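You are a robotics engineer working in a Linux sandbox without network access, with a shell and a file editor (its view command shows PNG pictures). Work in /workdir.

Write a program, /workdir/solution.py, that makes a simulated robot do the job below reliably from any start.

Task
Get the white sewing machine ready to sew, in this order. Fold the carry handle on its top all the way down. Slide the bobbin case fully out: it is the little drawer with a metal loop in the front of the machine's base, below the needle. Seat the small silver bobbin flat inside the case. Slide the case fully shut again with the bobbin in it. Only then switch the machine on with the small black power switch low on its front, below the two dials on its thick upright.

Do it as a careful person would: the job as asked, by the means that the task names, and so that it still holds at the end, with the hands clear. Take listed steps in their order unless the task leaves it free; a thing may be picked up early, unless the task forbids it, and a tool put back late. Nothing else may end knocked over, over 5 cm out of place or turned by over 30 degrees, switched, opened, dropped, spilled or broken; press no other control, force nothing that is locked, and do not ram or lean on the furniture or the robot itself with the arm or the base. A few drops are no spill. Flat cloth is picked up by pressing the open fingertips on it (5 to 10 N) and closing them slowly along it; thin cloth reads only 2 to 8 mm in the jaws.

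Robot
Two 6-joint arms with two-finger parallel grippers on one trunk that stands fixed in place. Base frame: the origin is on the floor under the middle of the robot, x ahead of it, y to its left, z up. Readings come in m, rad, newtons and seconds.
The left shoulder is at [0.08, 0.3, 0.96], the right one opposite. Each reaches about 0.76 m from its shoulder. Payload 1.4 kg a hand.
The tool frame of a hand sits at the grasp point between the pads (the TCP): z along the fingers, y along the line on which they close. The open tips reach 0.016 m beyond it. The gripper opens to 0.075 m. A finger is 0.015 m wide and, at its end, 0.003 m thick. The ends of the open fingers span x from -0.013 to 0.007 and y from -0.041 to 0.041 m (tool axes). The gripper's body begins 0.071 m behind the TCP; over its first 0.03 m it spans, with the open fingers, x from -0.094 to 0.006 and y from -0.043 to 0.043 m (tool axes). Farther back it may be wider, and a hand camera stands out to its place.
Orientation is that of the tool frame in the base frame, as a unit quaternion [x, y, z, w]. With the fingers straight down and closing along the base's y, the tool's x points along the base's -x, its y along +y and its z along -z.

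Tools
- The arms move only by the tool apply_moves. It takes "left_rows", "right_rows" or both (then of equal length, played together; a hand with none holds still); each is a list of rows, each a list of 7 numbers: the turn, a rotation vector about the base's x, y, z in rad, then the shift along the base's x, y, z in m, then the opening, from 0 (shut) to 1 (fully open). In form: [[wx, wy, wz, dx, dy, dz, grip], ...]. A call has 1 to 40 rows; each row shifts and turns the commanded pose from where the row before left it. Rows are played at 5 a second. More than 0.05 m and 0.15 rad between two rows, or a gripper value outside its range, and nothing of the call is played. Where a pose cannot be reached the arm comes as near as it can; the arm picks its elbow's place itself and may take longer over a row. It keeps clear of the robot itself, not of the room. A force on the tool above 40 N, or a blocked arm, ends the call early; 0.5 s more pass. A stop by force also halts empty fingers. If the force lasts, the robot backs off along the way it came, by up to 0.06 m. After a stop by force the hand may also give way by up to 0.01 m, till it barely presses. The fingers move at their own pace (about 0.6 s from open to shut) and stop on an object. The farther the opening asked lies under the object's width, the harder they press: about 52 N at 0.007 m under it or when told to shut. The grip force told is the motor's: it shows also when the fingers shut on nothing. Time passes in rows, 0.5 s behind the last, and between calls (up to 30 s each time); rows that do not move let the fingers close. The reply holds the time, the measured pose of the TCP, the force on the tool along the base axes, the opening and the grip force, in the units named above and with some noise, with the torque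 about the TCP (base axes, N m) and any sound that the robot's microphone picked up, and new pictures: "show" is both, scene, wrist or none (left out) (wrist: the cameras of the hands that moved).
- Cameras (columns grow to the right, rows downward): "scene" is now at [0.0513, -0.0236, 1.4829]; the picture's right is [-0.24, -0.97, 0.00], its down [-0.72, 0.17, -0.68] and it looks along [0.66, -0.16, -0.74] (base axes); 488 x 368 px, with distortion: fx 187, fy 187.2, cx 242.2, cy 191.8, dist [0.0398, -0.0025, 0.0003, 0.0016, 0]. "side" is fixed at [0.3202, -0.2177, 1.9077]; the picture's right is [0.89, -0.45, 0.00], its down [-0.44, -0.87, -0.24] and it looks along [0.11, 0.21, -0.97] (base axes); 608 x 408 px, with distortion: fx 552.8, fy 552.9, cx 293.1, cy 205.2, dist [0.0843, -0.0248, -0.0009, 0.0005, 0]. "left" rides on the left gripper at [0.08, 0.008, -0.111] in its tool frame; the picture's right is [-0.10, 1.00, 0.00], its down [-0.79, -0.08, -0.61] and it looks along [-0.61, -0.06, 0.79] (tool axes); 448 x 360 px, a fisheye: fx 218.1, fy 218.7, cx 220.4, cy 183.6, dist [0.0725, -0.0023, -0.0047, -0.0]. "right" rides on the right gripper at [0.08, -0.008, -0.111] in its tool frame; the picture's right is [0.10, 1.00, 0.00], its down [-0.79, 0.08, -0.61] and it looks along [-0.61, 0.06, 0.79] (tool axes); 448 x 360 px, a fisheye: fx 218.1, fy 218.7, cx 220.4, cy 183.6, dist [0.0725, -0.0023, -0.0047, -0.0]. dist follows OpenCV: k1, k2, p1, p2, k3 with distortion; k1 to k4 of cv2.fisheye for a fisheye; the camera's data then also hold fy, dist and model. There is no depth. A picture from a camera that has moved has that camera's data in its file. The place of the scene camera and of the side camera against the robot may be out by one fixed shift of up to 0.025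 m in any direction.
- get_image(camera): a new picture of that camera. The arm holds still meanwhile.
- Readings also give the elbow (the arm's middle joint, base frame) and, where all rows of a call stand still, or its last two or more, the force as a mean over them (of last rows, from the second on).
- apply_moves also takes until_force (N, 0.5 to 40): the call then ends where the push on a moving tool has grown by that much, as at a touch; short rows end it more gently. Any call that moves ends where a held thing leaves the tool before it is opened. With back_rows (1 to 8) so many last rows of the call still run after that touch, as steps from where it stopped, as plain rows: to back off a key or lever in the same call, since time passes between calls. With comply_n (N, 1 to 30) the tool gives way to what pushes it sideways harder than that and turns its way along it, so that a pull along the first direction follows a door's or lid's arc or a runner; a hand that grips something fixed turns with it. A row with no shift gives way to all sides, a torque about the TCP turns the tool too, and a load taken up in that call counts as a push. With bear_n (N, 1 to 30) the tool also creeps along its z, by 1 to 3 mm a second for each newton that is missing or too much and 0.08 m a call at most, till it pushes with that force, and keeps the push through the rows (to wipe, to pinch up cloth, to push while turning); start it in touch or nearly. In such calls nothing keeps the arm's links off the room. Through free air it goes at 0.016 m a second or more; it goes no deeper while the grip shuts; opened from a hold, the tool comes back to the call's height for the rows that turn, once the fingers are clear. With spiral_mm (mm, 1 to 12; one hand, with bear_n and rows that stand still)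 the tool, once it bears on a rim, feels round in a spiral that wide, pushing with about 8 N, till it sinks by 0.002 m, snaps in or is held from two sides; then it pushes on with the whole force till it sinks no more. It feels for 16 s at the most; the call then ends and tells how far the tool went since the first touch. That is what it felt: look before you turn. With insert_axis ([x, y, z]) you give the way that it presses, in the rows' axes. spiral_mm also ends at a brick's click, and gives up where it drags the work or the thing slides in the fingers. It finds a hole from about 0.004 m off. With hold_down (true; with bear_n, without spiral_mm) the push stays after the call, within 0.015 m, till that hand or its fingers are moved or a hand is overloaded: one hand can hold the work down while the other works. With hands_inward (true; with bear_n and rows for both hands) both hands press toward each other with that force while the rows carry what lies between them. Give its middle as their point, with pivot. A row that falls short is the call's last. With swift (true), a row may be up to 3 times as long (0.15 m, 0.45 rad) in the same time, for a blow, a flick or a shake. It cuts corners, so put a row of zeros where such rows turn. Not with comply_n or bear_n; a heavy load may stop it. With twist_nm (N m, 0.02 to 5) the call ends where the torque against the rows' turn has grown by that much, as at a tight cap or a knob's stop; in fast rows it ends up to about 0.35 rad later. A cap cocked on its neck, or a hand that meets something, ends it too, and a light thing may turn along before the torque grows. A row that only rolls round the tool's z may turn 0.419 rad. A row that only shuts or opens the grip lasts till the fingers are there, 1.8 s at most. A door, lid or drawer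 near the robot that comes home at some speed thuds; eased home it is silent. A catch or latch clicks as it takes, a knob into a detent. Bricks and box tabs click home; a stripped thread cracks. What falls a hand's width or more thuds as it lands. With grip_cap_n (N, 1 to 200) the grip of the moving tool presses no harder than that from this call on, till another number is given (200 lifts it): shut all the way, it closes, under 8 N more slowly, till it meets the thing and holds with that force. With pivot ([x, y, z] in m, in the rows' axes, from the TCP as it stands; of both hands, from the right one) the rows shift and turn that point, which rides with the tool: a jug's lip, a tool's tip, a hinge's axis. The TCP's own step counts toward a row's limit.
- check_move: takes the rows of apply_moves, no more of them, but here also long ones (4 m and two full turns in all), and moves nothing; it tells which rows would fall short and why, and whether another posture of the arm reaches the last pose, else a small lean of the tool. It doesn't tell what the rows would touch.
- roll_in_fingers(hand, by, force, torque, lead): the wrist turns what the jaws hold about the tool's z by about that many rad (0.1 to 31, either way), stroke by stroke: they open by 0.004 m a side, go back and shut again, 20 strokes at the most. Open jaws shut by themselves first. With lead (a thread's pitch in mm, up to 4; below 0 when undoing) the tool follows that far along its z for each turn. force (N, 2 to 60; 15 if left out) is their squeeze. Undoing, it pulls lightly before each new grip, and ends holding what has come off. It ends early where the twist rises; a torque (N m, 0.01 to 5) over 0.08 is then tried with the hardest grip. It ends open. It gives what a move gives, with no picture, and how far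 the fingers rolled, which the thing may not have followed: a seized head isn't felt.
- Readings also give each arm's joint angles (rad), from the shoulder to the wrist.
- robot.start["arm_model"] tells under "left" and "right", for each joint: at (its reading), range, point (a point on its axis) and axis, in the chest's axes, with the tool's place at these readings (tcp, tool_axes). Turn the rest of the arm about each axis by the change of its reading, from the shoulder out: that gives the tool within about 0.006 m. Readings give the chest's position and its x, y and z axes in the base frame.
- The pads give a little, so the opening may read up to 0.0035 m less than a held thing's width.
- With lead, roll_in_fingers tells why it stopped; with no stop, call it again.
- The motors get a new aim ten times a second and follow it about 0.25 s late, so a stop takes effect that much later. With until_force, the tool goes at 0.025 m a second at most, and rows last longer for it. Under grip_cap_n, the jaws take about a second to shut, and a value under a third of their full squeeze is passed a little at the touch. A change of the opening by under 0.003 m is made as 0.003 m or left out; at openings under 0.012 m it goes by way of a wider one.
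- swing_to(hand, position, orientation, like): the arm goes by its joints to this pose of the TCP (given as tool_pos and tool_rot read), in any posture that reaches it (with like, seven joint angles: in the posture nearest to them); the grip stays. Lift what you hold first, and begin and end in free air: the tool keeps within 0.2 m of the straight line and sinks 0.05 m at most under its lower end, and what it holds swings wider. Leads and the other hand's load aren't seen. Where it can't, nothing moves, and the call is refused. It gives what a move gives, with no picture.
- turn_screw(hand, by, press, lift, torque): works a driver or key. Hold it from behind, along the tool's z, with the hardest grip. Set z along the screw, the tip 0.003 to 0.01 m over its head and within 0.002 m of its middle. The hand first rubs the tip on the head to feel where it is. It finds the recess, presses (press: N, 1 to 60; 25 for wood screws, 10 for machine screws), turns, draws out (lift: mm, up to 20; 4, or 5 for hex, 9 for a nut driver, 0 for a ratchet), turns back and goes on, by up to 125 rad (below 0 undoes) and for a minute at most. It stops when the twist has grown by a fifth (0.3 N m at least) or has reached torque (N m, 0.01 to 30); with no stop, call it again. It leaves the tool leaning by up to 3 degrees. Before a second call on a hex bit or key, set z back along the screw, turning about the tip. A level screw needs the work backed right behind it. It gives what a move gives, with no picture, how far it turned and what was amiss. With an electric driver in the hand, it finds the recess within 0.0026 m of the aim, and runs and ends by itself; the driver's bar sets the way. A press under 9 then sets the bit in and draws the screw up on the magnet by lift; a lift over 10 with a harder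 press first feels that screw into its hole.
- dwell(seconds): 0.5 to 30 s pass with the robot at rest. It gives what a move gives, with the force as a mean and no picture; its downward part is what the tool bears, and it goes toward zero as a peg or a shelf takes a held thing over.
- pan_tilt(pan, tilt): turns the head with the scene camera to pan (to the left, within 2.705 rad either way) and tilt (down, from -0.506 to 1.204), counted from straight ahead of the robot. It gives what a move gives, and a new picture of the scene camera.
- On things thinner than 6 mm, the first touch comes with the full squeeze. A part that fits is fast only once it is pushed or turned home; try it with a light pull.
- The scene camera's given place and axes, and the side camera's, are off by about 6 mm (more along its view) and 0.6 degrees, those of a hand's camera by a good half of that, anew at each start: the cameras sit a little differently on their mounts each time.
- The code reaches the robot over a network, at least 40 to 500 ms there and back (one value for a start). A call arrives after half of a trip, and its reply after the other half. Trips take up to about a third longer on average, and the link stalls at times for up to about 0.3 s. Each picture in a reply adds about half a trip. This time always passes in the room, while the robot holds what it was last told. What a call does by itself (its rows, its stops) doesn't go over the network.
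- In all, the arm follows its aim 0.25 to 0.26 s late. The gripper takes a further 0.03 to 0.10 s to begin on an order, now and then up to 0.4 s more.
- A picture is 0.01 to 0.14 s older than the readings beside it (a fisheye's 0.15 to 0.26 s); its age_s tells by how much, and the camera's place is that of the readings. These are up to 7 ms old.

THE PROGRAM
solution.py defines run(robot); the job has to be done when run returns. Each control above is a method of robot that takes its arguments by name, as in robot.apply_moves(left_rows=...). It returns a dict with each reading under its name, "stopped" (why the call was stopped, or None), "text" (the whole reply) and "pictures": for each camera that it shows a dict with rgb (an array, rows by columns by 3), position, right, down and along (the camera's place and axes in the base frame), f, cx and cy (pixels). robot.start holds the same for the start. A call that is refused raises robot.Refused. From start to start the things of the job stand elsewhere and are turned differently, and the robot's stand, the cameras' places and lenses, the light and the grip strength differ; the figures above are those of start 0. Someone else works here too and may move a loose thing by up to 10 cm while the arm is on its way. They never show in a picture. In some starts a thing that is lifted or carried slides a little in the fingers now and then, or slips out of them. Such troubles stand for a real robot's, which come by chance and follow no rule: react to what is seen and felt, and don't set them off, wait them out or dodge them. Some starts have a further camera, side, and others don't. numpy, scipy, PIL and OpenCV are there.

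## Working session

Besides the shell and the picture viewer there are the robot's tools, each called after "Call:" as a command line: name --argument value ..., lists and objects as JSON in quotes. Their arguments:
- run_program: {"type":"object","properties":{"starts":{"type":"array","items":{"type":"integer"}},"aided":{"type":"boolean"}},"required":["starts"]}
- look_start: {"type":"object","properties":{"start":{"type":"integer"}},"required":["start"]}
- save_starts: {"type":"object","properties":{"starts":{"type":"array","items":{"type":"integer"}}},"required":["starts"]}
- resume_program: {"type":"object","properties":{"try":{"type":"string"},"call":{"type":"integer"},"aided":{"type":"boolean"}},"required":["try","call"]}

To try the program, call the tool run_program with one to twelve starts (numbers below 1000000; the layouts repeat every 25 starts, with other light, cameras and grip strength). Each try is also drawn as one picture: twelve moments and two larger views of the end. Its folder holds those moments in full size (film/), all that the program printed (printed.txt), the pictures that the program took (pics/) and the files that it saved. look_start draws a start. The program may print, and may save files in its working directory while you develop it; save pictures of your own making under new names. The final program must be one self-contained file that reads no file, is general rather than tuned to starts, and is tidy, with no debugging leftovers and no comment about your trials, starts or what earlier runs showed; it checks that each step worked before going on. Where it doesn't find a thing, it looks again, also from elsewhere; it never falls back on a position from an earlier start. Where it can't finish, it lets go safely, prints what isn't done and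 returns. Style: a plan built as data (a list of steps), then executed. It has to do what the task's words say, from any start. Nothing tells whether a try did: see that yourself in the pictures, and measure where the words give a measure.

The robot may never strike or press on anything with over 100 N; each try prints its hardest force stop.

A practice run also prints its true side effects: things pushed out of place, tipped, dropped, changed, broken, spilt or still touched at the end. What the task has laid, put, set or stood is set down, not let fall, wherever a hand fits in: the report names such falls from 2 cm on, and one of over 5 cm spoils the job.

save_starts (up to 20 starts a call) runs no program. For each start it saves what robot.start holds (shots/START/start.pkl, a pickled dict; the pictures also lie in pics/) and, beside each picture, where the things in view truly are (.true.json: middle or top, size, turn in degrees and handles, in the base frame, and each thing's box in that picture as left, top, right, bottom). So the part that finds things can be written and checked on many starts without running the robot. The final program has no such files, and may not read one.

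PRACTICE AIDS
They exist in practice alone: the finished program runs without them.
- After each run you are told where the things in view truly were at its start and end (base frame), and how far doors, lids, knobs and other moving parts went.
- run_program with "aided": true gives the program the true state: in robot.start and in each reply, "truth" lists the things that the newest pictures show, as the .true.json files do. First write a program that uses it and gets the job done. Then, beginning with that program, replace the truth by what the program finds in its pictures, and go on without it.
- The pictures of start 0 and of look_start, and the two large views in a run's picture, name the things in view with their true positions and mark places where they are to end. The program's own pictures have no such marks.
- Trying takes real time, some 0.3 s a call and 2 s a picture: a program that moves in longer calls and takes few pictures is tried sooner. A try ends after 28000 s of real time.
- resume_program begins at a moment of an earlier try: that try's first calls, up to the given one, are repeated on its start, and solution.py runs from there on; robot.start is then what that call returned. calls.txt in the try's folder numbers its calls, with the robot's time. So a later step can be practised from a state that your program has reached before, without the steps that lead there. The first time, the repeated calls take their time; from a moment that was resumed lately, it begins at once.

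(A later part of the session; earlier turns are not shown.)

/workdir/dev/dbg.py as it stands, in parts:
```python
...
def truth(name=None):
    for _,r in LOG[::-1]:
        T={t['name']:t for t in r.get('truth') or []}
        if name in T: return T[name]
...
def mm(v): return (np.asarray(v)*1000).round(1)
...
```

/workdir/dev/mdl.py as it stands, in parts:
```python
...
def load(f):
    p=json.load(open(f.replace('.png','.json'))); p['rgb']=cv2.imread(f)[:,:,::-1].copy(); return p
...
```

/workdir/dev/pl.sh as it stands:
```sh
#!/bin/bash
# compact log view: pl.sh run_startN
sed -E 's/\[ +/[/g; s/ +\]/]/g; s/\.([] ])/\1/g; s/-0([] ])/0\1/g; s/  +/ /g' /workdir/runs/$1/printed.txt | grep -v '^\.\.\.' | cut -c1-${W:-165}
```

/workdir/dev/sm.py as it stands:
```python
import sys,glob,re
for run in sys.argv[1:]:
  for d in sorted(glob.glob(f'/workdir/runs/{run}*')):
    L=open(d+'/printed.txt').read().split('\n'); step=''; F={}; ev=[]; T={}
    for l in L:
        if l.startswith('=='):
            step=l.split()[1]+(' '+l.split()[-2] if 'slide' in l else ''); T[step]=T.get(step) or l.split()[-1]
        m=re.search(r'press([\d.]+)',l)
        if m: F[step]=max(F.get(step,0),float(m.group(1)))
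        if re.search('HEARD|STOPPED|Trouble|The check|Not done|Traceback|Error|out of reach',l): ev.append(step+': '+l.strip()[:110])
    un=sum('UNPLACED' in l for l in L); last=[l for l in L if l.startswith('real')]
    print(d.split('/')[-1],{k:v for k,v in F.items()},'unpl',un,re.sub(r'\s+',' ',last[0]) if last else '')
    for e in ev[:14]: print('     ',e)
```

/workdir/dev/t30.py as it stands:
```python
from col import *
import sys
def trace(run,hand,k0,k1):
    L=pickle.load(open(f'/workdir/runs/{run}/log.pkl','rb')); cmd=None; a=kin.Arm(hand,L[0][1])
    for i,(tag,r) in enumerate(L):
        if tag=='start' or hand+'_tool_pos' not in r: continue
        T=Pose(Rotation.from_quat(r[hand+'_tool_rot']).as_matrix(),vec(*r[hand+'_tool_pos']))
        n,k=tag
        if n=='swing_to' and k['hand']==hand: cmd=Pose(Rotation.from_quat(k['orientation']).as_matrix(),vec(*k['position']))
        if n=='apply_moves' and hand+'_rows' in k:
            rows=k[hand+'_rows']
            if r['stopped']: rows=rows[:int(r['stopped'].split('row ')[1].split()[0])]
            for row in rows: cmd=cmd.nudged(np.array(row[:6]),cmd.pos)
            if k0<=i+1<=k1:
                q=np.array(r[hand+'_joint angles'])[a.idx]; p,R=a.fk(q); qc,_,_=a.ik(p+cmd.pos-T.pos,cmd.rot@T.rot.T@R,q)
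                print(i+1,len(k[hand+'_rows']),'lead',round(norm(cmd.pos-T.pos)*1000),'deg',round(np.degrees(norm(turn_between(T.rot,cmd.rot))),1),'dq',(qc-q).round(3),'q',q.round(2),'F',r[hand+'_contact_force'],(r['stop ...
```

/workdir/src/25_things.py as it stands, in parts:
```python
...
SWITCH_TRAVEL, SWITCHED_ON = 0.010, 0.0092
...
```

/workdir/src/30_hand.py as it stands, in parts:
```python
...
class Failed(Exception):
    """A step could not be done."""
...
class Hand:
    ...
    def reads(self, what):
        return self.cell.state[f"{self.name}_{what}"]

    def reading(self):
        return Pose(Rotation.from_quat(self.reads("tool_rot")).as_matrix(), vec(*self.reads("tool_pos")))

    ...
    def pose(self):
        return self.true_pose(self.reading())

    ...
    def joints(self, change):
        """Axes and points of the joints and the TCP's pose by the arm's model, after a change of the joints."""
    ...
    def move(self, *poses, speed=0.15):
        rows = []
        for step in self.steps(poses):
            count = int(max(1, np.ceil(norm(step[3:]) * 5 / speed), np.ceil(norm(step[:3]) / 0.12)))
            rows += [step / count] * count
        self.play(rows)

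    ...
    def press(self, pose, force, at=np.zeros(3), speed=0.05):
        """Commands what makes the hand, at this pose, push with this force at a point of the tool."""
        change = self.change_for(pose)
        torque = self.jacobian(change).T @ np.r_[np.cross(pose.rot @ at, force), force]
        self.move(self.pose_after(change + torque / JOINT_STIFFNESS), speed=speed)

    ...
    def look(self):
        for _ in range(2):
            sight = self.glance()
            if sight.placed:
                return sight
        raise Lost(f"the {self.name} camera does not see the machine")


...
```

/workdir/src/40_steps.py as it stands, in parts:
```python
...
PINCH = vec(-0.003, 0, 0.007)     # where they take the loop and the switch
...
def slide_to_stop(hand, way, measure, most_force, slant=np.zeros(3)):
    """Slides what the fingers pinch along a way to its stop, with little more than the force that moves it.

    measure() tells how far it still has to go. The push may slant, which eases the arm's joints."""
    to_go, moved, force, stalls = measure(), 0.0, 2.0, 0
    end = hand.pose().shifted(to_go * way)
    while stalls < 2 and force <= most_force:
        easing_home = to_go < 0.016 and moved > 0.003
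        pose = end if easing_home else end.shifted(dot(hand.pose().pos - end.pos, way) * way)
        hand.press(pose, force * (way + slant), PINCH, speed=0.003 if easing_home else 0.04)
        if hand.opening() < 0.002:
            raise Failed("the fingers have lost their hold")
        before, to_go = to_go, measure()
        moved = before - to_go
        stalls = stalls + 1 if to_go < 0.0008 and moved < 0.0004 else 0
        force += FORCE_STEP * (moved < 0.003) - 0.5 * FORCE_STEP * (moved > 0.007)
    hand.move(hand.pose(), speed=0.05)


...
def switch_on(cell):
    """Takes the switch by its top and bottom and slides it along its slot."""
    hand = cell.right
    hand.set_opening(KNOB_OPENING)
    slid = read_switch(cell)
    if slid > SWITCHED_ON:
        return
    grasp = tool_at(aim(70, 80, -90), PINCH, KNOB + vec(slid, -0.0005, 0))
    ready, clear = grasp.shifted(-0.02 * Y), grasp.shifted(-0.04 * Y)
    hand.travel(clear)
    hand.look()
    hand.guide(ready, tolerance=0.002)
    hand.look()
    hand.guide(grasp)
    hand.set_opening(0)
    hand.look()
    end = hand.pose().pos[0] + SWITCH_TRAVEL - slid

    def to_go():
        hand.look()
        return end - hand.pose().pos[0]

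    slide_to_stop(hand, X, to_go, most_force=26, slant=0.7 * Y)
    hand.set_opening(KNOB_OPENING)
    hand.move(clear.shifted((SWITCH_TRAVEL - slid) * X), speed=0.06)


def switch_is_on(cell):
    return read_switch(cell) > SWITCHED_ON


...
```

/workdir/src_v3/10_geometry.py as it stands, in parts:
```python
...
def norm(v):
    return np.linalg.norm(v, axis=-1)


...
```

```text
.............................................................................................................................................................................................................................................................................................................................................................................................................................................................................................................................................................................................................................................................................................................................................................................................................................................................................................................................................................................................................................................................................................................................................................................................................................................................................................................................................................................................................................................................................................................................................................................................................................................................................................................................................................................................................................................................................................................................................................................................................................................................................................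......................................................................................................................................................................................................................................................................................................................................................................................................................................................................................................

start 2012: the program ran to its end; ended at 248 s after 262 calls; force stops 0; side effects: none; picture: runs/017_start2012/film.png
truly, at the start (base frame, m): sewing machine carry handle middle [0.583, -0.018, 1.095], turned to 0.0 degrees (shut 0.0, open 85.0); bobbin case middle [0.436, 0.019, 0.806], slid to 0.0 (shut 0.0, open 0.052); bobbin middle [0.243, 0.248, 0.776], turned 168.0 degrees; sewing machine bobbin case top [0.445, 0.028, 0.803], turned -45.0 degrees; sewing machine length dial middle [0.621, -0.178, 0.92], turned to 100.0 degrees (shut 0.0, open 150.0); presser foot lever middle [0.504, 0.053, 0.898], slid to 0.0 (shut 0.0, open 0.012); sewing machine start key middle [0.437, 0.041, 0.955], slid to -0.0 (shut 0.0, open 0.003); sewing machine stitch dial middle [0.62, -0.179, 0.995], turned to 0.0 degrees (shut 0.0, open 110.0); sewing machine reverse key middle [0.462, 0.016, 0.955], slid to -0.0 (shut 0.0, open 0.003); sewing machine tension dial middle [0.493, -0.03, 1.02], turned to 50.0 degrees (shut 0.0, open 100.0); sewing machine middle [0.58, -0.028, 0.916], turned -45.0 degrees; sewing machine plug middle [0.749, -0.296, 0.88], turned -135.0 degrees; sewing machine handwheel middle [0.733, -0.181, 0.995], turned to 0.0 degrees (shut 0.0, open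 360.0); sewing machine cord middle [0.76, -0.232, 0.789]; thread spool middle [0.682, -0.081, 1.09], turned 135.0 degrees
truly, at the end (base frame, m): sewing machine carry handle middle [0.562, -0.04, 1.067], turned to 85.0 degrees (shut 0.0, open 85.0); bobbin case middle [0.436, 0.019, 0.806], slid to 0.0 (shut 0.0, open 0.052); bobbin middle [0.446, 0.026, 0.809], turned 134.0 degrees; sewing machine bobbin case top [0.446, 0.028, 0.803], turned -45.0 degrees; sewing machine power middle [0.646, -0.195, 0.865], slid to 0.01 (shut 0.0, open 0.01); sewing machine start key middle [0.437, 0.041, 0.955], slid to -0.0 (shut 0.0, open 0.003); sewing machine reverse key middle [0.462, 0.016, 0.955], slid to -0.0 (shut 0.0, open 0.003); presser foot lever middle [0.505, 0.053, 0.897], slid to 0.0008 (shut 0.0, open 0.012); sewing machine length dial middle [0.621, -0.178, 0.92], turned to 100.0 degrees (shut 0.0, open 150.0); sewing machine stitch dial middle [0.621, -0.179, 0.995], turned to 0.0 degrees (shut 0.0, open 110.0); sewing machine tension dial middle [0.493, -0.03, 1.02], turned to 50.0 degrees (shut 0.0, open 100.0); sewing machine middle [0.58, -0.028, 0.916], turned -45.0 degrees; sewing machine plug middle [0.749, -0.296, 0.88], turned -135.0 degrees; sewing machine handwheel middle [0.733, -0.181, 0.995], turned to -0.0 degrees (shut 0.0, open 360.0); thread spool middle [0.682, -0.081, 1.09], turned 135.0 degrees; sewing machine cord middle [0.76, -0.232, 0.789]
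truly, parts that move: sewing machine carry handle turns from 0 (shut) to 85 (open) degrees: 0 at the start, 0 to 85 on the way, 85 at the end; bobbin case slides from 0 (shut) to 52 (open) mm: 0 at the start, 0 to 52 on the way, 0 at the end; sewing machine length dial turns from 0 (shut) to 150 (open) degrees: 100 at the start, 100 to 100 on the way, 100 at the end; presser foot lever slides from 0 (shut) to 12 (open) mm: 0 at the start, 0 to 0.8 on the way, 0.8 at the end; sewing machine start key slides from 0 (shut) to 3 (open) mm: -0 at the start, -0 to -0 on the way, -0 at the end; sewing machine stitch dial turns from 0 (shut) to 110 (open) degrees: 0 at the start, 0 to 0 on the way, 0 at the end; sewing machine reverse key slides from 0 (shut) to 3 (open) mm: -0 at the start, -0 to -0 on the way, -0 at the end; sewing machine tension dial turns from 0 (shut) to 100 (open) degrees: 50 at the start, 50 to 50 on the way, 50 at the end
....................................................................................................................................................................................................................................................................................................................................................................................................................................................................................................................................................................................................................................................................................................................................................................................................................................................................................................................................................................................................................................................................................................................................................................................................................................................................................................................................................................................................................................................................................................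...............................................................................................................................................................................................................................................................................................................................................................................................................................................................................................................................................................................................................................................................................................................................................................................................................................................................................................................................................................................................................................................................................................

start 3020: the program ran to its end; ended at 194 s after 233 calls; force stops 0; side effects: none; picture: runs/017_start3020/film.png
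truly, at the start (base frame, m): sewing machine carry handle middle [0.583, -0.018, 1.095], turned to 0.0 degrees (shut 0.0, open 85.0); bobbin case middle [0.436, 0.019, 0.806], slid to 0.0 (shut 0.0, open 0.052); bobbin middle [0.267, 0.209, 0.776], turned 23.0 degrees; sewing machine bobbin case top [0.445, 0.028, 0.803], turned -45.0 degrees; sewing machine length dial middle [0.621, -0.178, 0.92], turned to 100.0 degrees (shut 0.0, open 150.0); presser foot lever middle [0.504, 0.053, 0.898], slid to 0.0 (shut 0.0, open 0.012); sewing machine start key middle [0.437, 0.041, 0.955], slid to -0.0 (shut 0.0, open 0.003); sewing machine stitch dial middle [0.62, -0.179, 0.995], turned to 0.0 degrees (shut 0.0, open 110.0); sewing machine reverse key middle [0.462, 0.016, 0.955], slid to -0.0 (shut 0.0, open 0.003); sewing machine tension dial middle [0.493, -0.03, 1.02], turned to 50.0 degrees (shut 0.0, open 100.0); sewing machine middle [0.58, -0.028, 0.916], turned -45.0 degrees; sewing machine plug middle [0.749, -0.296, 0.88], turned -135.0 degrees; sewing machine handwheel middle [0.733, -0.181, 0.995], turned to 0.0 degrees (shut 0.0, open 360.0); sewing machine cord middle [0.76, -0.232, 0.789]; thread spool middle [0.682, -0.081, 1.09], turned 135.0 degrees
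truly, at the end (base frame, m): sewing machine carry handle middle [0.562, -0.04, 1.067], turned to 85.0 degrees (shut 0.0, open 85.0); bobbin case middle [0.436, 0.019, 0.806], slid to 0.0 (shut 0.0, open 0.052); bobbin middle [0.445, 0.028, 0.809], turned 16.0 degrees; sewing machine bobbin case top [0.445, 0.028, 0.803], turned -45.0 degrees; sewing machine power middle [0.646, -0.195, 0.865], slid to 0.01 (shut 0.0, open 0.01); sewing machine start key middle [0.437, 0.041, 0.955], slid to -0.0 (shut 0.0, open 0.003); sewing machine reverse key middle [0.462, 0.016, 0.955], slid to -0.0 (shut 0.0, open 0.003); presser foot lever middle [0.505, 0.053, 0.897], slid to 0.0006 (shut 0.0, open 0.012); sewing machine length dial middle [0.621, -0.178, 0.92], turned to 100.0 degrees (shut 0.0, open 150.0); sewing machine stitch dial middle [0.621, -0.179, 0.995], turned to 0.0 degrees (shut 0.0, open 110.0); sewing machine tension dial middle [0.493, -0.03, 1.02], turned to 50.0 degrees (shut 0.0, open 100.0); sewing machine middle [0.58, -0.028, 0.916], turned -45.0 degrees; sewing machine handwheel middle [0.733, -0.181, 0.995], turned to -0.0 degrees (shut 0.0, open 360.0); sewing machine plug middle [0.749, -0.296, 0.88], turned -135.0 degrees; thread spool middle [0.682, -0.081, 1.09], turned 135.0 degrees; sewing machine cord middle [0.76, -0.232, 0.789]
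truly, parts that move: sewing machine carry handle turns from 0 (shut) to 85 (open) degrees: 0 at the start, 0 to 85 on the way, 85 at the end; bobbin case slides from 0 (shut) to 52 (open) mm: 0 at the start, 0 to 52 on the way, 0 at the end; sewing machine length dial turns from 0 (shut) to 150 (open) degrees: 100 at the start, 100 to 100 on the way, 100 at the end; presser foot lever slides from 0 (shut) to 12 (open) mm: 0 at the start, 0 to 0.6 on the way, 0.6 at the end; sewing machine start key slides from 0 (shut) to 3 (open) mm: -0 at the start, -0 to -0 on the way, -0 at the end; sewing machine stitch dial turns from 0 (shut) to 110 (open) degrees: 0 at the start, 0 to 0 on the way, 0 at the end; sewing machine reverse key slides from 0 (shut) to 3 (open) mm: -0 at the start, -0 to -0 on the way, -0 at the end; sewing machine tension dial turns from 0 (shut) to 100 (open) degrees: 50 at the start, 50 to 50 on the way, 50 at the end
....................................................................................................................................................................................................................................................................................................................................................................................................................................................................................................................................................................................................................................................................................................................................................................................................................................................................................................................................................................................................................................................................................................................................................................................................................................................................................................................................................................................................................................................................................................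...............................................................................................................................................................................................................................................................................................................................................................................................................................................................................................................................................................................................................................................................................................................................................................................................................................................................................................................................................................................................................................................................................................

start 45008: the program ran to its end; ended at 197 s after 224 calls; force stops 0; side effects: none; picture: runs/017_start45008/film.png
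truly, at the start (base frame, m): sewing machine carry handle middle [0.583, -0.018, 1.095], turned to 0.0 degrees (shut 0.0, open 85.0); bobbin case middle [0.436, 0.019, 0.806], slid to 0.0 (shut 0.0, open 0.052); bobbin middle [0.334, 0.117, 0.776], turned 143.0 degrees; sewing machine bobbin case top [0.445, 0.028, 0.803], turned -45.0 degrees; sewing machine power middle [0.639, -0.188, 0.865], slid to 0.0 (shut 0.0, open 0.01); sewing machine length dial middle [0.621, -0.178, 0.92], turned to 100.0 degrees (shut 0.0, open 150.0); presser foot lever middle [0.504, 0.053, 0.898], slid to 0.0 (shut 0.0, open 0.012); sewing machine start key middle [0.437, 0.041, 0.955], slid to -0.0 (shut 0.0, open 0.003); sewing machine stitch dial middle [0.62, -0.179, 0.995], turned to 0.0 degrees (shut 0.0, open 110.0); sewing machine reverse key middle [0.462, 0.016, 0.955], slid to -0.0 (shut 0.0, open 0.003); sewing machine tension dial middle [0.493, -0.03, 1.02], turned to 50.0 degrees (shut 0.0, open 100.0); sewing machine middle [0.58, -0.028, 0.916], turned -45.0 degrees; sewing machine plug middle [0.749, -0.296, 0.88], turned -135.0 degrees; sewing machine handwheel middle [0.733, -0.181, 0.995], turned to 0.0 degrees (shut 0.0, open 360.0); sewing machine cord middle [0.76, -0.232, 0.789]; thread spool middle [0.682, -0.081, 1.09], turned 135.0 degrees
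truly, at the end (base frame, m): sewing machine carry handle middle [0.562, -0.04, 1.067], turned to 85.0 degrees (shut 0.0, open 85.0); bobbin case middle [0.436, 0.019, 0.806], slid to 0.0 (shut 0.0, open 0.052); bobbin middle [0.446, 0.029, 0.809], turned 135.0 degrees; sewing machine bobbin case top [0.445, 0.028, 0.803], turned -45.0 degrees; sewing machine power middle [0.646, -0.195, 0.865], slid to 0.0099 (shut 0.0, open 0.01); sewing machine start key middle [0.437, 0.041, 0.955], slid to -0.0 (shut 0.0, open 0.003); sewing machine reverse key middle [0.462, 0.016, 0.955], slid to -0.0 (shut 0.0, open 0.003); presser foot lever middle [0.504, 0.053, 0.897], slid to 0.0006 (shut 0.0, open 0.012); sewing machine length dial middle [0.621, -0.178, 0.92], turned to 100.0 degrees (shut 0.0, open 150.0); sewing machine tension dial middle [0.493, -0.03, 1.02], turned to 50.0 degrees (shut 0.0, open 100.0); sewing machine stitch dial middle [0.62, -0.179, 0.995], turned to 0.0 degrees (shut 0.0, open 110.0); sewing machine middle [0.58, -0.028, 0.916], turned -45.0 degrees; sewing machine handwheel middle [0.733, -0.181, 0.995], turned to -0.0 degrees (shut 0.0, open 360.0); sewing machine plug middle [0.749, -0.296, 0.88], turned -135.0 degrees; thread spool middle [0.682, -0.081, 1.09], turned 135.0 degrees; sewing machine cord middle [0.76, -0.232, 0.789]
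truly, parts that move: sewing machine carry handle turns from 0 (shut) to 85 (open) degrees: 0 at the start, 0 to 85 on the way, 85 at the end; bobbin case slides from 0 (shut) to 52 (open) mm: 0 at the start, 0 to 52 on the way, 0 at the end; sewing machine power slides from 0 (shut) to 10 (open) mm: 0 at the start, 0 to 10 on the way, 9.9 at the end; sewing machine length dial turns from 0 (shut) to 150 (open) degrees: 100 at the start, 100 to 100 on the way, 100 at the end; presser foot lever slides from 0 (shut) to 12 (open) mm: 0 at the start, 0 to 0.6 on the way, 0.6 at the end; sewing machine start key slides from 0 (shut) to 3 (open) mm: -0 at the start, -0 to -0 on the way, -0 at the end; sewing machine stitch dial turns from 0 (shut) to 110 (open) degrees: 0 at the start, 0 to 0 on the way, 0 at the end; sewing machine reverse key slides from 0 (shut) to 3 (open) mm: -0 at the start, -0 to -0 on the way, -0 at the end
.................................................................................................................................................................................................................................................................................................................................................................................................................................................................................................................................................................................................................................................................................................................................................................................................................................................................................................................................................................................................................................................................................................................................................................................................................................................................................................................................................................................................................................................................................................................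..................................................................................................................................................................................................................................................................................................................................................................................................................................................................................................................................................................................................................................................................................................................................................................................................................................................................................................................................................................................................................................................................................

start 60017: the program ran to its end; ended at 228 s after 239 calls; force stops 0; side effects: none; picture: runs/017_start60017/film.png
truly, at the start (base frame, m): sewing machine carry handle middle [0.619, -0.053, 1.095], turned to 0.0 degrees (shut 0.0, open 85.0); bobbin case middle [0.472, -0.016, 0.806], slid to 0.0 (shut 0.0, open 0.052); bobbin middle [0.284, 0.154, 0.776], turned -129.0 degrees; sewing machine bobbin case top [0.481, -0.007, 0.803], turned -45.0 degrees; sewing machine power middle [0.674, -0.224, 0.865], slid to 0.0 (shut 0.0, open 0.01); sewing machine length dial middle [0.656, -0.214, 0.92], turned to 100.0 degrees (shut 0.0, open 150.0); sewing machine stitch dial middle [0.656, -0.214, 0.995], turned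 to 0.0 degrees (shut 0.0, open 110.0); sewing machine tension dial middle [0.529, -0.065, 1.02], turned to 50.0 degrees (shut 0.0, open 100.0); sewing machine reverse key middle [0.497, -0.019, 0.955], slid to -0.0 (shut 0.0, open 0.003); sewing machine start key middle [0.472, 0.006, 0.955], slid to -0.0 (shut 0.0, open 0.003); presser foot lever middle [0.54, 0.018, 0.898], slid to 0.0 (shut 0.0, open 0.012); sewing machine middle [0.615, -0.064, 0.916], turned -45.0 degrees; sewing machine plug middle [0.784, -0.332, 0.88], turned -135.0 degrees; sewing machine handwheel middle [0.768, -0.217, 0.995], turned to 0.0 degrees (shut 0.0, open 360.0); sewing machine cord middle [0.795, -0.268, 0.789]; thread spool middle [0.718, -0.117, 1.09], turned 135.0 degrees
truly, at the end (base frame, m): sewing machine carry handle middle [0.597, -0.075, 1.067], turned to 85.0 degrees (shut 0.0, open 85.0); bobbin case middle [0.472, -0.016, 0.806], slid to 0.0 (shut 0.0, open 0.052); bobbin middle [0.48, -0.005, 0.809], turned -125.0 degrees; sewing machine bobbin case top [0.481, -0.007, 0.803], turned -45.0 degrees; sewing machine power middle [0.681, -0.231, 0.865], slid to 0.01 (shut 0.0, open 0.01); sewing machine start key middle [0.472, 0.006, 0.955], slid to -0.0 (shut 0.0, open 0.003); sewing machine reverse key middle [0.497, -0.019, 0.955], slid to -0.0 (shut 0.0, open 0.003); presser foot lever middle [0.54, 0.018, 0.897], slid to 0.0008 (shut 0.0, open 0.012); sewing machine length dial middle [0.656, -0.214, 0.92], turned to 100.0 degrees (shut 0.0, open 150.0); sewing machine stitch dial middle [0.656, -0.214, 0.995], turned to 0.0 degrees (shut 0.0, open 110.0); sewing machine tension dial middle [0.529, -0.065, 1.02], turned to 50.0 degrees (shut 0.0, open 100.0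); sewing machine middle [0.615, -0.064, 0.916], turned -45.0 degrees; sewing machine plug middle [0.784, -0.332, 0.88], turned -135.0 degrees; sewing machine handwheel middle [0.768, -0.217, 0.995], turned to -0.0 degrees (shut 0.0, open 360.0); thread spool middle [0.718, -0.117, 1.09], turned 135.0 degrees; sewing machine cord middle [0.795, -0.268, 0.789]
truly, parts that move: sewing machine carry handle turns from 0 (shut) to 85 (open) degrees: 0 at the start, 0 to 85 on the way, 85 at the end; bobbin case slides from 0 (shut) to 52 (open) mm: 0 at the start, 0 to 52 on the way, 0 at the end; sewing machine power slides from 0 (shut) to 10 (open) mm: 0 at the start, 0 to 10 on the way, 10 at the end; sewing machine length dial turns from 0 (shut) to 150 (open) degrees: 100 at the start, 100 to 100 on the way, 100 at the end; sewing machine stitch dial turns from 0 (shut) to 110 (open) degrees: 0 at the start, 0 to 0 on the way, 0 at the end; sewing machine tension dial turns from 0 (shut) to 100 (open) degrees: 50 at the start, 50 to 50 on the way, 50 at the end; sewing machine reverse key slides from 0 (shut) to 3 (open) mm: -0 at the start, -0 to -0 on the way, -0 at the end; sewing machine start key slides from 0 (shut) to 3 (open) mm: -0 at the start, -0 to -0 on the way, -0 at the end
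................................................................................................................................................................................................................................................................................................................................................................................................................................................................................................................................................................................................................................................................................................................................................................................................................................................................................................................................................................................................................................................................................................................................................................................................................................................................................................................................................................................................................................................................................................................................................................................................................................................................................................................................................................................................................................................................................................................................................................................................................................................................................................................................................................................................................................................................................................................................................................................................................................................................................................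...................................................................................................

start 700005: the program ran to its end; ended at 221 s after 240 calls; force stops 0; side effects: none; picture: runs/017_start700005/film.png
truly, at the start (base frame, m): sewing machine carry handle middle [0.583, -0.018, 1.095], turned to 0.0 degrees (shut 0.0, open 85.0); bobbin case middle [0.436, 0.019, 0.806], slid to 0.0 (shut 0.0, open 0.052); bobbin middle [0.284, 0.187, 0.776], turned -10.0 degrees; sewing machine bobbin case top [0.445, 0.028, 0.803], turned -45.0 degrees; sewing machine length dial middle [0.621, -0.178, 0.92], turned to 100.0 degrees (shut 0.0, open 150.0); presser foot lever middle [0.504, 0.053, 0.898], slid to 0.0 (shut 0.0, open 0.012); sewing machine start key middle [0.437, 0.041, 0.955], slid to -0.0 (shut 0.0, open 0.003); sewing machine stitch dial middle [0.62, -0.179, 0.995], turned to 0.0 degrees (shut 0.0, open 110.0); sewing machine reverse key middle [0.462, 0.016, 0.955], slid to -0.0 (shut 0.0, open 0.003); sewing machine tension dial middle [0.493, -0.03, 1.02], turned to 50.0 degrees (shut 0.0, open 100.0); sewing machine middle [0.58, -0.028, 0.916], turned -45.0 degrees; sewing machine plug middle [0.749, -0.296, 0.88], turned -135.0 degrees; sewing machine handwheel middle [0.733, -0.181, 0.995], turned to 0.0 degrees (shut 0.0, open 360.0); sewing machine cord middle [0.76, -0.232, 0.789]; thread spool middle [0.682, -0.081, 1.09], turned 135.0 degrees
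truly, at the end (base frame, m): sewing machine carry handle middle [0.563, -0.04, 1.067], turned to 85.0 degrees (shut 0.0, open 85.0); bobbin case middle [0.438, 0.018, 0.806], slid to 0.0 (shut 0.0, open 0.052); bobbin middle [0.448, 0.025, 0.809], turned -28.0 degrees; sewing machine bobbin case top [0.447, 0.027, 0.803], turned -45.0 degrees; sewing machine power middle [0.649, -0.195, 0.865], slid to 0.01 (shut 0.0, open 0.01); sewing machine start key middle [0.438, 0.04, 0.955], slid to -0.0 (shut 0.0, open 0.003); sewing machine reverse key middle [0.463, 0.015, 0.955], slid to -0.0 (shut 0.0, open 0.003); presser foot lever middle [0.505, 0.052, 0.897], slid to 0.0007 (shut 0.0, open 0.012); sewing machine length dial middle [0.623, -0.179, 0.92], turned to 100.0 degrees (shut 0.0, open 150.0); sewing machine stitch dial middle [0.623, -0.179, 0.995], turned to 0.0 degrees (shut 0.0, open 110.0); sewing machine tension dial middle [0.495, -0.031, 1.02], turned to 50.0 degrees (shut 0.0, open 100.0); sewing machine middle [0.581, -0.029, 0.916], turned -45.0 degrees; sewing machine plug middle [0.749, -0.296, 0.88], turned -135.0 degrees; sewing machine handwheel middle [0.736, -0.181, 0.995], turned to -0.0 degrees (shut 0.0, open 360.0); thread spool middle [0.684, -0.081, 1.09], turned 135.0 degrees; sewing machine cord middle [0.761, -0.232, 0.789]
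truly, parts that move: sewing machine carry handle turns from 0 (shut) to 85 (open) degrees: 0 at the start, 0 to 85 on the way, 85 at the end; bobbin case slides from 0 (shut) to 52 (open) mm: 0 at the start, 0 to 52 on the way, 0 at the end; sewing machine length dial turns from 0 (shut) to 150 (open) degrees: 100 at the start, 100 to 100 on the way, 100 at the end; presser foot lever slides from 0 (shut) to 12 (open) mm: 0 at the start, 0 to 0.7 on the way, 0.7 at the end; sewing machine start key slides from 0 (shut) to 3 (open) mm: -0 at the start, -0 to -0 on the way, -0 at the end; sewing machine stitch dial turns from 0 (shut) to 110 (open) degrees: 0 at the start, 0 to 0 on the way, 0 at the end; sewing machine reverse key slides from 0 (shut) to 3 (open) mm: -0 at the start, -0 to -0 on the way, -0 at the end; sewing machine tension dial turns from 0 (shut) to 100 (open) degrees: 50 at the start, 50 to 50 on the way, 50 at the end
....................................................................................................................................................................................................................................................................................................................................................................................................................................................................................................................................................................................................................................................................................................................................................................................................................................................................................................................................................................................................................................................................................................................................................................................................................................................................................................................................................................................................................................................................................................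...............................................................................................................................................................................................................................................................................................................................................................................................................................................................................................................................................................................................................................................................................................................................................................................................................................................................................................................................................................................................................................................................................................

start 800010: the program ran to its end; ended at 281 s after 240 calls; force stops 0; side effects: none; picture: runs/017_start800010/film.png
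truly, at the start (base frame, m): sewing machine carry handle middle [0.583, -0.018, 1.095], turned to 0.0 degrees (shut 0.0, open 85.0); bobbin case middle [0.436, 0.019, 0.806], slid to 0.0 (shut 0.0, open 0.052); bobbin middle [0.32, 0.149, 0.776], turned 94.0 degrees; sewing machine bobbin case top [0.445, 0.028, 0.803], turned -45.0 degrees; sewing machine power middle [0.639, -0.188, 0.865], slid to 0.0 (shut 0.0, open 0.01); sewing machine length dial middle [0.621, -0.178, 0.92], turned to 100.0 degrees (shut 0.0, open 150.0); presser foot lever middle [0.504, 0.053, 0.898], slid to 0.0 (shut 0.0, open 0.012); sewing machine start key middle [0.437, 0.041, 0.955], slid to -0.0 (shut 0.0, open 0.003); sewing machine stitch dial middle [0.62, -0.179, 0.995], turned to 0.0 degrees (shut 0.0, open 110.0); sewing machine reverse key middle [0.462, 0.016, 0.955], slid to -0.0 (shut 0.0, open 0.003); sewing machine tension dial middle [0.493, -0.03, 1.02], turned to 50.0 degrees (shut 0.0, open 100.0); sewing machine middle [0.58, -0.028, 0.916], turned -45.0 degrees; sewing machine plug middle [0.749, -0.296, 0.88], turned -135.0 degrees; sewing machine handwheel middle [0.733, -0.181, 0.995], turned to 0.0 degrees (shut 0.0, open 360.0); sewing machine cord middle [0.76, -0.232, 0.789]; thread spool middle [0.682, -0.081, 1.09], turned 135.0 degrees
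truly, at the end (base frame, m): sewing machine carry handle middle [0.562, -0.04, 1.067], turned to 85.0 degrees (shut 0.0, open 85.0); bobbin case middle [0.436, 0.019, 0.806], slid to 0.0 (shut 0.0, open 0.052); bobbin middle [0.442, 0.029, 0.809], turned 78.0 degrees; sewing machine bobbin case top [0.446, 0.028, 0.803], turned -45.0 degrees; sewing machine power middle [0.646, -0.195, 0.865], slid to 0.01 (shut 0.0, open 0.01); sewing machine start key middle [0.437, 0.041, 0.955], slid to -0.0 (shut 0.0, open 0.003); sewing machine reverse key middle [0.462, 0.016, 0.955], slid to -0.0 (shut 0.0, open 0.003); presser foot lever middle [0.505, 0.053, 0.897], slid to 0.0009 (shut 0.0, open 0.012); sewing machine length dial middle [0.621, -0.178, 0.92], turned to 100.0 degrees (shut 0.0, open 150.0); sewing machine tension dial middle [0.493, -0.03, 1.02], turned to 50.0 degrees (shut 0.0, open 100.0); sewing machine stitch dial middle [0.621, -0.179, 0.995], turned to 0.0 degrees (shut 0.0, open 110.0); sewing machine middle [0.58, -0.028, 0.916], turned -45.0 degrees; sewing machine handwheel middle [0.733, -0.181, 0.995], turned to -0.0 degrees (shut 0.0, open 360.0); sewing machine plug middle [0.749, -0.296, 0.88], turned -135.0 degrees; thread spool middle [0.682, -0.081, 1.09], turned 135.0 degrees; sewing machine cord middle [0.76, -0.232, 0.789]
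truly, parts that move: sewing machine carry handle turns from 0 (shut) to 85 (open) degrees: 0 at the start, 0 to 85 on the way, 85 at the end; bobbin case slides from 0 (shut) to 52 (open) mm: 0 at the start, 0 to 52 on the way, 0 at the end; sewing machine power slides from 0 (shut) to 10 (open) mm: 0 at the start, 0 to 10 on the way, 10 at the end; sewing machine length dial turns from 0 (shut) to 150 (open) degrees: 100 at the start, 100 to 100 on the way, 100 at the end; presser foot lever slides from 0 (shut) to 12 (open) mm: 0 at the start, 0 to 0.9 on the way, 0.9 at the end; sewing machine start key slides from 0 (shut) to 3 (open) mm: -0 at the start, -0 to -0 on the way, -0 at the end; sewing machine stitch dial turns from 0 (shut) to 110 (open) degrees: 0 at the start, 0 to 0 on the way, 0 at the end; sewing machine reverse key slides from 0 (shut) to 3 (open) mm: -0 at the start, -0 to -0 on the way, -0 at the end
..................................................................................................................................................................................................................................................................................................................................................................................................................................................................................................................................................................................................................................................................................................................................................................................................................................................................................................................................................................................................................................................................................................................................................................................................................................................................................................................................................................................................................................................................................................................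.................................................................................................................................................................................................................................................................................................................................................................................................................................................................................................................................................................................................................................................................................................................................................................................................................................................................................................................................................................................................................................................................................
```

```bash
cd /workdir && python3 dev/sm.py 017 && W=150 dev/pl.sh 017_start700005 | sed -n '/== switch the/,$p' | grep -v ' look ' | sed 's/| H85.0 C0.0//; s/B\[.*\]0//; s/miss\[[^]]*\]\[[^]]*\]//' | tail -22
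```

```text
017_start114 {'fold': 4.0, 'slide out': 5.0, 'slide shut': 6.0, 'switch': 23.2} unpl 0 real 622 sim 272.4 | H85.0 C0.0 P0.0099 B[-136. -55. 39.]0 M[0.651, -0.099]-45.0
      seat: Trouble with 'seat the bobbin in the case': the bobbin is no longer where it was.
      slide shut: HEARD thud
017_start1149 {'fold': 4.0, 'slide out': 6.0, 'slide shut': 6.0, 'switch': 15.9} unpl 0 real 650 sim 298.7 | H85.0 C0.0 P0.0099 B[-135. -59. 39.]0 M[0.651, -0.099]-45.0
017_start2012 {'fold': 4.0, 'slide out': 6.0, 'slide shut': 6.0, 'switch': 17.1} unpl 5 real 578 sim 248.2 | H85.0 C0.0 P0.01 B[-133. -57. 39.]0 M[0.58, -0.028]-45.0
017_start3020 {'fold': 4.0, 'slide out': 5.0, 'slide shut': 5.0, 'switch': 14.6} unpl 3 real 477 sim 193.9 | H85.0 C0.0 P0.01 B[-135. -56. 39.]0 M[0.58, -0.028]-45.0
      slide shut: HEARD thud
017_start45008 {'fold': 4.0, 'slide out': 4.0, 'slide shut': 4.0, 'switch': 13.4} unpl 0 real 484 sim 197.1 | H85.0 C0.0 P0.0099 B[-135. -54. 39.]0 M[0.58, -0.028]-45.0
      slide shut: HEARD thud
017_start60017 {'fold': 4.0, 'slide out': 4.5, 'slide shut': 5.0, 'switch': 17.1} unpl 1 real 544 sim 227.8 | H85.0 C0.0 P0.01 B[-137. -54. 39.]0 M[0.615, -0.064]-45.0
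017_start700005 {'fold': 4.0, 'slide out': 5.0, 'slide shut': 5.0, 'switch': 19.5} unpl 3 real 536 sim 220.6 | H85.0 C0.0 P0.01 B[-132. -56. 39.]0 M[0.581, -0.029]-45.0
017_start800010 {'fold': 4.0, 'slide out': 5.5, 'slide shut': 5.0, 'switch': 19.5} unpl 1 real 622 sim 280.9 | H85.0 C0.0 P0.01 B[-138. -57. 39.]0 M[0.58, -0.028]-45.0
210 press7.3 r at[156.3 -85.8 96.9]  F[6.1 4.1 0] w0.0126  P0.0001  M[0.58, -0.028]-45.0
212 press8.5 r at[156.6 -85.9 97.1]  F[7.1 4.8 0] w0.0126  P0.0002  M[0.58, -0.028]-45.0
214 press9.8 r at[156.5 -85.7 97]  F[8.1 5.4 0] w0.0126  P0.0002  M[0.58, -0.028]-45.0
216 press11.0r at[156.3 -85.7 96.7]  F[9.2 6.2 0] w0.0126  P0.0003  M[0.58, -0.028]-45.0
218 press12.2r at[156.7 -85.7 97]  F[10 6.7 0] w0.0126  P0.0003  M[0.58, -0.028]-45.0
220 press13.4r at[157 -85.7 96.8]  F[11 7.2 0.1] w0.0126  P0.001  M[0.58, -0.028]-45.0
222 press14.6r at[158.4 -86 97.1]  F[11.7 7.6 0.2] w0.0126  P0.0021  M[0.58, -0.028]-45.0
224 press15.9r at[161 -85.7 96.8]  F[11.1 6.4 0.6] w0.0126  P0.0046  M[0.58, -0.028]-45.0
226 press17.1r at[164.9 -86.1 97.4]  F[12.1 7 0.6] w0.0126  P0.0085  M[0.58, -0.028]-45.0
228 press17.1r at[166.7 -85.9 96.1]  F[13.9 9.2 0.1] w0.0126  P0.01  M[0.58, -0.028]-45.
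230 press18.3r at[167.2 -85.1 97.3]  F[14.1 8.7 0.5] w0.0126  P0.01  M[0.58, -0.028]-45.0
232 press19.5r at[167.6 -85 97]  F[14.7 8.9 0.7] w0.0126  P0.01  M[0.581, -0.029]-45.0
235 open r at[163.4 -84.6 94.8] F[0.6 0.1 0] w0.0237  P0.01  M[0.581, -0.029]-45.0
238 travel r at[124.4 -134.6 122.1]  F[-3.3 -4.2 3.4] w0.0237  P0.01  M[0.581, -0.029]-45.
 read knob_edges 10.0
== take the right hand off the switch 216.9
241 travel r at[31.7 -276.4 140.2]  F[-0.6 -1.6 2.2] w0.0237  P0.01  M[0.581, -0.029]-45.0
The sewing machine is ready to sew.
real 536 sim 220.6  P0.01  M[0.581, -0.029]-45.0
```

```bash
cd /workdir/dev && cat > t35.py <<'EOF'
import pickle,glob,numpy as np,sys
for d in sorted(glob.glob('/workdir/runs/01[3-7]*')):
    L=pickle.load(open(d+'/log.pkl','rb')); first={}; out=[]; last=None
    for i,(tag,r) in enumerate(L):
        T={t['name']:t for t in r.get('truth') or []}
        ds=[]
        for n in ('sewing machine length dial','sewing machine stitch dial','sewing machine handwheel'):
            if n in T:
                first.setdefault(n,np.array(T[n]['centre'])); ds.append(np.linalg.norm(np.array(T[n]['centre'])-first[n]))
        if 'right_contact_force' in r: F=r['right_contact_force']
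        if ds:
            m=round(np.mean(ds)*1000,1)
            if last is None or abs(m-last)>0.45: out.append(f"{i+1}:{m} F{np.linalg.norm(F):.0f}"); last=m
    print(d[14:],' '.join(out[1:]))
EOF
python3 t35.py
```

```text
013_start1 
013_start12 
013_start23 
013_start30 
014_start23 
014_start30 
014_start41 
014_start45 
014_start58 237:0.7 F4
014_start67 
015_start48 
015_start52 
015_start62 247:0.7 F17
015_start64 
015_start66 
015_start69 
015_start74 
015_start91 
016_start48 61:0.7 F30
017_start114 
017_start1149 
017_start2012 
017_start3020 
017_start45008 
017_start60017 
017_start700005 230:1.5 F15 232:2.7 F17
017_start800010 
```

```bash
cd /workdir/dev && cat > t33.py <<'EOF'
from t30 import *
trace('014_start23','right',205,222); print(); trace('016_start48','right',45,66); print(); trace('017_start700005','right',222,233)
EOF
python3 t33.py | cut -c1-190; grep -h STOPPED ../runs/01*/printed.txt | sort | uniq -c
```

```text
205 7 lead 56 deg 10.7 dq [-0.043  0.005 -0.038 -0.024  0.137  0.002] q [-0.07  1.06  1.53 -0.76  0.9  -1.75] F [-9.7, 5.9, 0.4] 
207 7 lead 62 deg 11.7 dq [-0.048  0.001 -0.034 -0.03   0.148  0.006] q [-0.07  1.06  1.53 -0.76  0.91 -1.75] F [-6.7, 7.1, -0.8] 
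209 7 lead 69 deg 12.7 dq [-0.055  0.001 -0.038 -0.033  0.157  0.005] q [-0.07  1.06  1.53 -0.76  0.92 -1.76] F [-7.1, 6.7, -1.2] 
211 7 lead 75 deg 13.7 dq [-0.062 -0.001 -0.037 -0.04   0.165  0.007] q [-0.07  1.07  1.52 -0.76  0.92 -1.76] F [-5.8, 8.4, -2.1] 
213 7 lead 82 deg 14.9 dq [-0.067 -0.006 -0.035 -0.041  0.181  0.009] q [-0.07  1.07  1.52 -0.76  0.92 -1.76] F [-3.8, 8.1, -2.7] 
215 7 lead 88 deg 15.9 dq [-0.074 -0.007 -0.034 -0.05   0.19   0.009] q [-0.07  1.07  1.52 -0.76  0.93 -1.76] F [-5.2, 9.1, -1.2] 
217 7 lead 95 deg 16.9 dq [-0.08  -0.008 -0.035 -0.054  0.2    0.009] q [-0.07  1.07  1.52 -0.76  0.93 -1.76] F [-0.9, 10.4, -4.0] 
219 7 lead 108 deg 19.7 dq [-0.09  -0.012 -0.032 -0.066  0.237  0.006] q [-0.07  1.07  1.52 -0.75  0.91 -1.76] F [3.9, -0.5, -1.9] stopped in row 7 (right hand): the arm was blocked

45 1 lead 77 deg 13.0 dq [-0.036 -0.025 -0.05  -0.106  0.096 -0.009] q [ 0.    1.04  1.6  -0.85  1.2  -1.69] F [-7.5, 3.6, -2.5] 
47 1 lead 83 deg 13.3 dq [-0.042 -0.033 -0.05  -0.103  0.093 -0.011] q [ 0.    1.04  1.59 -0.84  1.2  -1.7 ] F [-16.2, 4.6, -2.4] 
49 1 lead 89 deg 14.2 dq [-0.048 -0.028 -0.068 -0.105  0.093 -0.012] q [ 0.    1.04  1.59 -0.84  1.2  -1.7 ] F [-20.8, 5.4, -1.4] 
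51 1 lead 94 deg 15.1 dq [-0.048 -0.03  -0.069 -0.11   0.106 -0.017] q [-0.    1.05  1.59 -0.84  1.19 -1.7 ] F [-20.9, 6.1, 0.7] 
53 1 lead 99 deg 16.0 dq [-0.051 -0.031 -0.073 -0.117  0.113 -0.016] q [-0.    1.05  1.59 -0.84  1.19 -1.7 ] F [-22.1, 4.1, -0.9] 
55 2 lead 108 deg 17.6 dq [-0.054 -0.035 -0.079 -0.127  0.13  -0.019] q [-0.    1.05  1.58 -0.84  1.18 -1.7 ] F [-31.1, 4.8, 1.6] 
57 2 lead 117 deg 19.5 dq [-0.057 -0.036 -0.087 -0.142  0.147 -0.019] q [-0.    1.05  1.58 -0.84  1.18 -1.7 ] F [-29.2, 6.4, -1.6] 
59 2 lead 127 deg 21.0 dq [-0.062 -0.039 -0.094 -0.154  0.158 -0.023] q [-0.    1.05  1.58 -0.84  1.18 -1.7 ] F [-27.4, 6.6, -2.5] 
61 2 lead 136 deg 22.7 dq [-0.066 -0.044 -0.099 -0.164  0.174 -0.024] q [-0.01  1.05  1.58 -0.84  1.18 -1.7 ] F [-29.3, 7.1, -2.0] 
63 2 lead 146 deg 24.4 dq [-0.07  -0.046 -0.106 -0.18   0.188 -0.025] q [-0.01  1.05  1.58 -0.84  1.18 -1.7 ] F [-30.3, 7.9, -2.0] 
65 15 lead 7 deg 1.0 dq [-0.006  0.001 -0.007 -0.002  0.008 -0.004] q [-0.    1.05  1.58 -0.84  1.17 -1.7 ] F [-2.2, 0.1, -0.7] 
66 2 lead 6 deg 0.9 dq [-0.005  0.001 -0.008 -0.001  0.007 -0.004] q [-0.    1.05  1.58 -0.84  1.17 -1.7 ] F [-0.6, -0.4, -0.8] 

222 1 lead 51 deg 9.1 dq [-0.036 -0.012 -0.043 -0.051  0.085  0.004] q [ 0.17  0.83  2.09 -1.21  1.31 -1.64] F [-10.1, 1.8, -3.3] 
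224 1 lead 54 deg 9.6 dq [-0.04  -0.015 -0.04  -0.059  0.084  0.007] q [ 0.17  0.83  2.08 -1.21  1.31 -1.64] F [-11.8, 3.1, -1.4] 
226 1 lead 57 deg 10.2 dq [-0.041 -0.016 -0.043 -0.061  0.091  0.006] q [ 0.16  0.84  2.07 -1.2   1.31 -1.64] F [-7.8, 3.6, -4.4] 
228 9 lead 60 deg 10.3 dq [-0.047 -0.017 -0.05  -0.054  0.086  0.004] q [ 0.15  0.84  2.06 -1.2   1.3  -1.64] F [-16.1, 4.8, 0.0] 
230 1 lead 64 deg 11.2 dq [-0.05  -0.014 -0.051 -0.067  0.095  0.006] q [ 0.15  0.84  2.06 -1.19  1.3  -1.64] F [-14.1, 3.7, -2.8] 
232 1 lead 68 deg 12.0 dq [-0.053 -0.015 -0.054 -0.073  0.102  0.004] q [ 0.15  0.84  2.05 -1.18  1.3  -1.64] F [-16.0, 3.9, -2.9] 
      1       STOPPED stopped in row 11 (right hand): the arm was blocked (hand on something outside); the commanded pose is now the measured one
      1       STOPPED stopped in row 3 (right hand): the force on the tool passed its limit at 40 N (the readings are from after the stop); the commanded pose is now the measured one
      1       STOPPED stopped in row 6 (right hand): the force on the tool passed its limit at 41 N (the readings are from after the stop); the commanded pose is now the measured one
      1       STOPPED stopped in row 7 (right hand): the arm was blocked; the commanded pose is now the measured one
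```

```bash
cd /workdir && python3 - <<'EOF'
def sub(f,a,b):
    s=open(f).read(); assert s.count(a)==1,(f,a,s.count(a)); open(f,'w').write(s.replace(a,b))
S='src/40_steps.py'
sub(S,'slide_to_stop(hand, X, to_go, most_force=26, slant=0.7 * Y)','slide_to_stop(hand, X, to_go, most_force=26, slant=0.4 * Y - 0.25 * Z)')
sub(S,'''    end = hand.pose().pos[0] + SWITCH_TRAVEL - slid

    def to_go():
        hand.look()
''','''    end, shift_error = hand.pose().pos[0] + SWITCH_TRAVEL - slid, hand.shift_error

    def to_go():
        hand.look()
        if norm(hand.shift_error - shift_error) > 0.025:
            raise Failed("the whole machine slides")
''')
sub(S,"The push may slant, which eases the arm's joints.","The push may slant, to ease the arm's joints and steady the work.")
EOF
cat > dev/e2.py <<'EOF'
def main(cell):
    hand=cell.right; cell.case_out=0.0
    global slide_to_stop
    old=slide_to_stop
    def slide_to_stop(hand,way,measure,most_force,slant):
        e0=hand.shift_error
        old(hand,way,measure,most_force,slant); start=hand.pose(); print('DONE')
        for f in (8,14,16,18,20,22,24,26):
            hand.press(start,f*(way+slant),PINCH,speed=0.04); hand.look()
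            print('     f',f,'lead',mm(norm(hand.command.pos-hand.reading().pos)),hand.reads('contact_force'),'drift',mm(hand.shift_error-e0),truth('sewing machine length dial')['centre'])
        hand.move(hand.pose(),speed=0.05)
    switch_on(cell); print(switch_is_on(cell))
EOF
grep -n -A1 '== switch' runs/017_start700005/printed.txt | cut -c1-60; (python3 dev/mkres.py 015_start48; cat dev/e2.py) > dev/x9.py; dev/mk.sh x9
```

```text
172:== switch the machine on 170.4
173-183 open r at[ 30.2 -278.6 142.2] F[ 0.3 0.3 -0.7] w0.02
```

Call:
resume_program --try "015_start48" --call 188 --aided true

```text
start 48: the program ran to its end; ended at 225 s after 80 calls; force stops 0; side effects: none; picture: runs/018_start48/film.png
truly, at the start (base frame, m): sewing machine carry handle middle [0.654, -0.089, 1.095], turned to 0.0 degrees (shut 0.0, open 85.0); bobbin case middle [0.507, -0.052, 0.806], slid to 0.0 (shut 0.0, open 0.052); bobbin middle [0.278, 0.158, 0.776], turned 36.0 degrees; sewing machine bobbin case top [0.516, -0.042, 0.803], turned -45.0 degrees; sewing machine reverse key middle [0.532, -0.054, 0.955], slid to -0.0 (shut 0.0, open 0.003); sewing machine tension dial middle [0.564, -0.101, 1.02], turned to 50.0 degrees (shut 0.0, open 100.0); sewing machine start key middle [0.508, -0.03, 0.955], slid to -0.0 (shut 0.0, open 0.003); sewing machine length dial middle [0.691, -0.249, 0.92], turned to 100.0 degrees (shut 0.0, open 150.0); sewing machine stitch dial middle [0.691, -0.249, 0.995], turned to 0.0 degrees (shut 0.0, open 110.0); sewing machine middle [0.651, -0.099, 0.916], turned -45.0 degrees; presser foot lever middle [0.575, -0.017, 0.898], slid to 0.0 (shut 0.0, open 0.012); sewing machine plug middle [0.82, -0.367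, 0.88], turned -135.0 degrees; sewing machine handwheel middle [0.804, -0.252, 0.995], turned to 0.0 degrees (shut 0.0, open 360.0); thread spool middle [0.753, -0.152, 1.09], turned 135.0 degrees; sewing machine cord middle [0.831, -0.303, 0.789]
truly, at the end (base frame, m): sewing machine carry handle middle [0.632, -0.11, 1.067], turned to 85.0 degrees (shut 0.0, open 85.0); bobbin case middle [0.507, -0.052, 0.806], slid to 0.0 (shut 0.0, open 0.052); sewing machine bobbin case top [0.516, -0.042, 0.803], turned -45.0 degrees; sewing machine power middle [0.717, -0.266, 0.865], slid to 0.01 (shut 0.0, open 0.01); sewing machine length dial middle [0.691, -0.249, 0.92], turned to 100.0 degrees (shut 0.0, open 150.0); sewing machine stitch dial middle [0.691, -0.249, 0.995], turned to 0.0 degrees (shut 0.0, open 110.0); sewing machine start key middle [0.508, -0.03, 0.955], slid to -0.0 (shut 0.0, open 0.003); sewing machine reverse key middle [0.533, -0.054, 0.955], slid to -0.0 (shut 0.0, open 0.003); sewing machine plug middle [0.82, -0.367, 0.88], turned -135.0 degrees; sewing machine middle [0.651, -0.099, 0.916], turned -45.0 degrees; sewing machine handwheel middle [0.804, -0.252, 0.995], turned to -0.0 degrees (shut 0.0, open 360.0); presser foot lever middle [0.575, -0.017, 0.897], slid to 0.0007 (shut 0.0, open 0.012); sewing machine cord middle [0.831, -0.303, 0.789]; sewing machine tension dial middle [0.564, -0.101, 1.02], turned to 50.0 degrees (shut 0.0, open 100.0); thread spool middle [0.753, -0.152, 1.09], turned 135.0 degrees
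truly, parts that move: sewing machine carry handle turns from 0 (shut) to 85 (open) degrees: 0 at the start, 0 to 85 on the way, 85 at the end; bobbin case slides from 0 (shut) to 52 (open) mm: 0 at the start, 0 to 0 on the way, 0 at the end; sewing machine reverse key slides from 0 (shut) to 3 (open) mm: -0 at the start, -0 to -0 on the way, -0 at the end; sewing machine tension dial turns from 0 (shut) to 100 (open) degrees: 50 at the start, 50 to 50 on the way, 50 at the end; sewing machine start key slides from 0 (shut) to 3 (open) mm: -0 at the start, -0 to -0 on the way, -0 at the end; sewing machine length dial turns from 0 (shut) to 150 (open) degrees: 100 at the start, 100 to 100 on the way, 100 at the end; sewing machine stitch dial turns from 0 (shut) to 110 (open) degrees: 0 at the start, 0 to 0 on the way, 0 at the end; presser foot lever slides from 0 (shut) to 12 (open) mm: 0 at the start, 0 to 0.7 on the way, 0.7 at the end
.....................................................................................................................................................................................................................................................................................................................................................................................................................................................................................................................................................................................................................................................................................................................................................................................................................................................................................................................................................................................................................................................................................................................................................................................................................................................................................................................................................................................................................................................................................................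..............................................................................................................................................................................................................................................................................................................................................................................................................................................................................................................................................................................................................................................................................................................................................................................................................................................................................................................................................................................................................................................................................................
```

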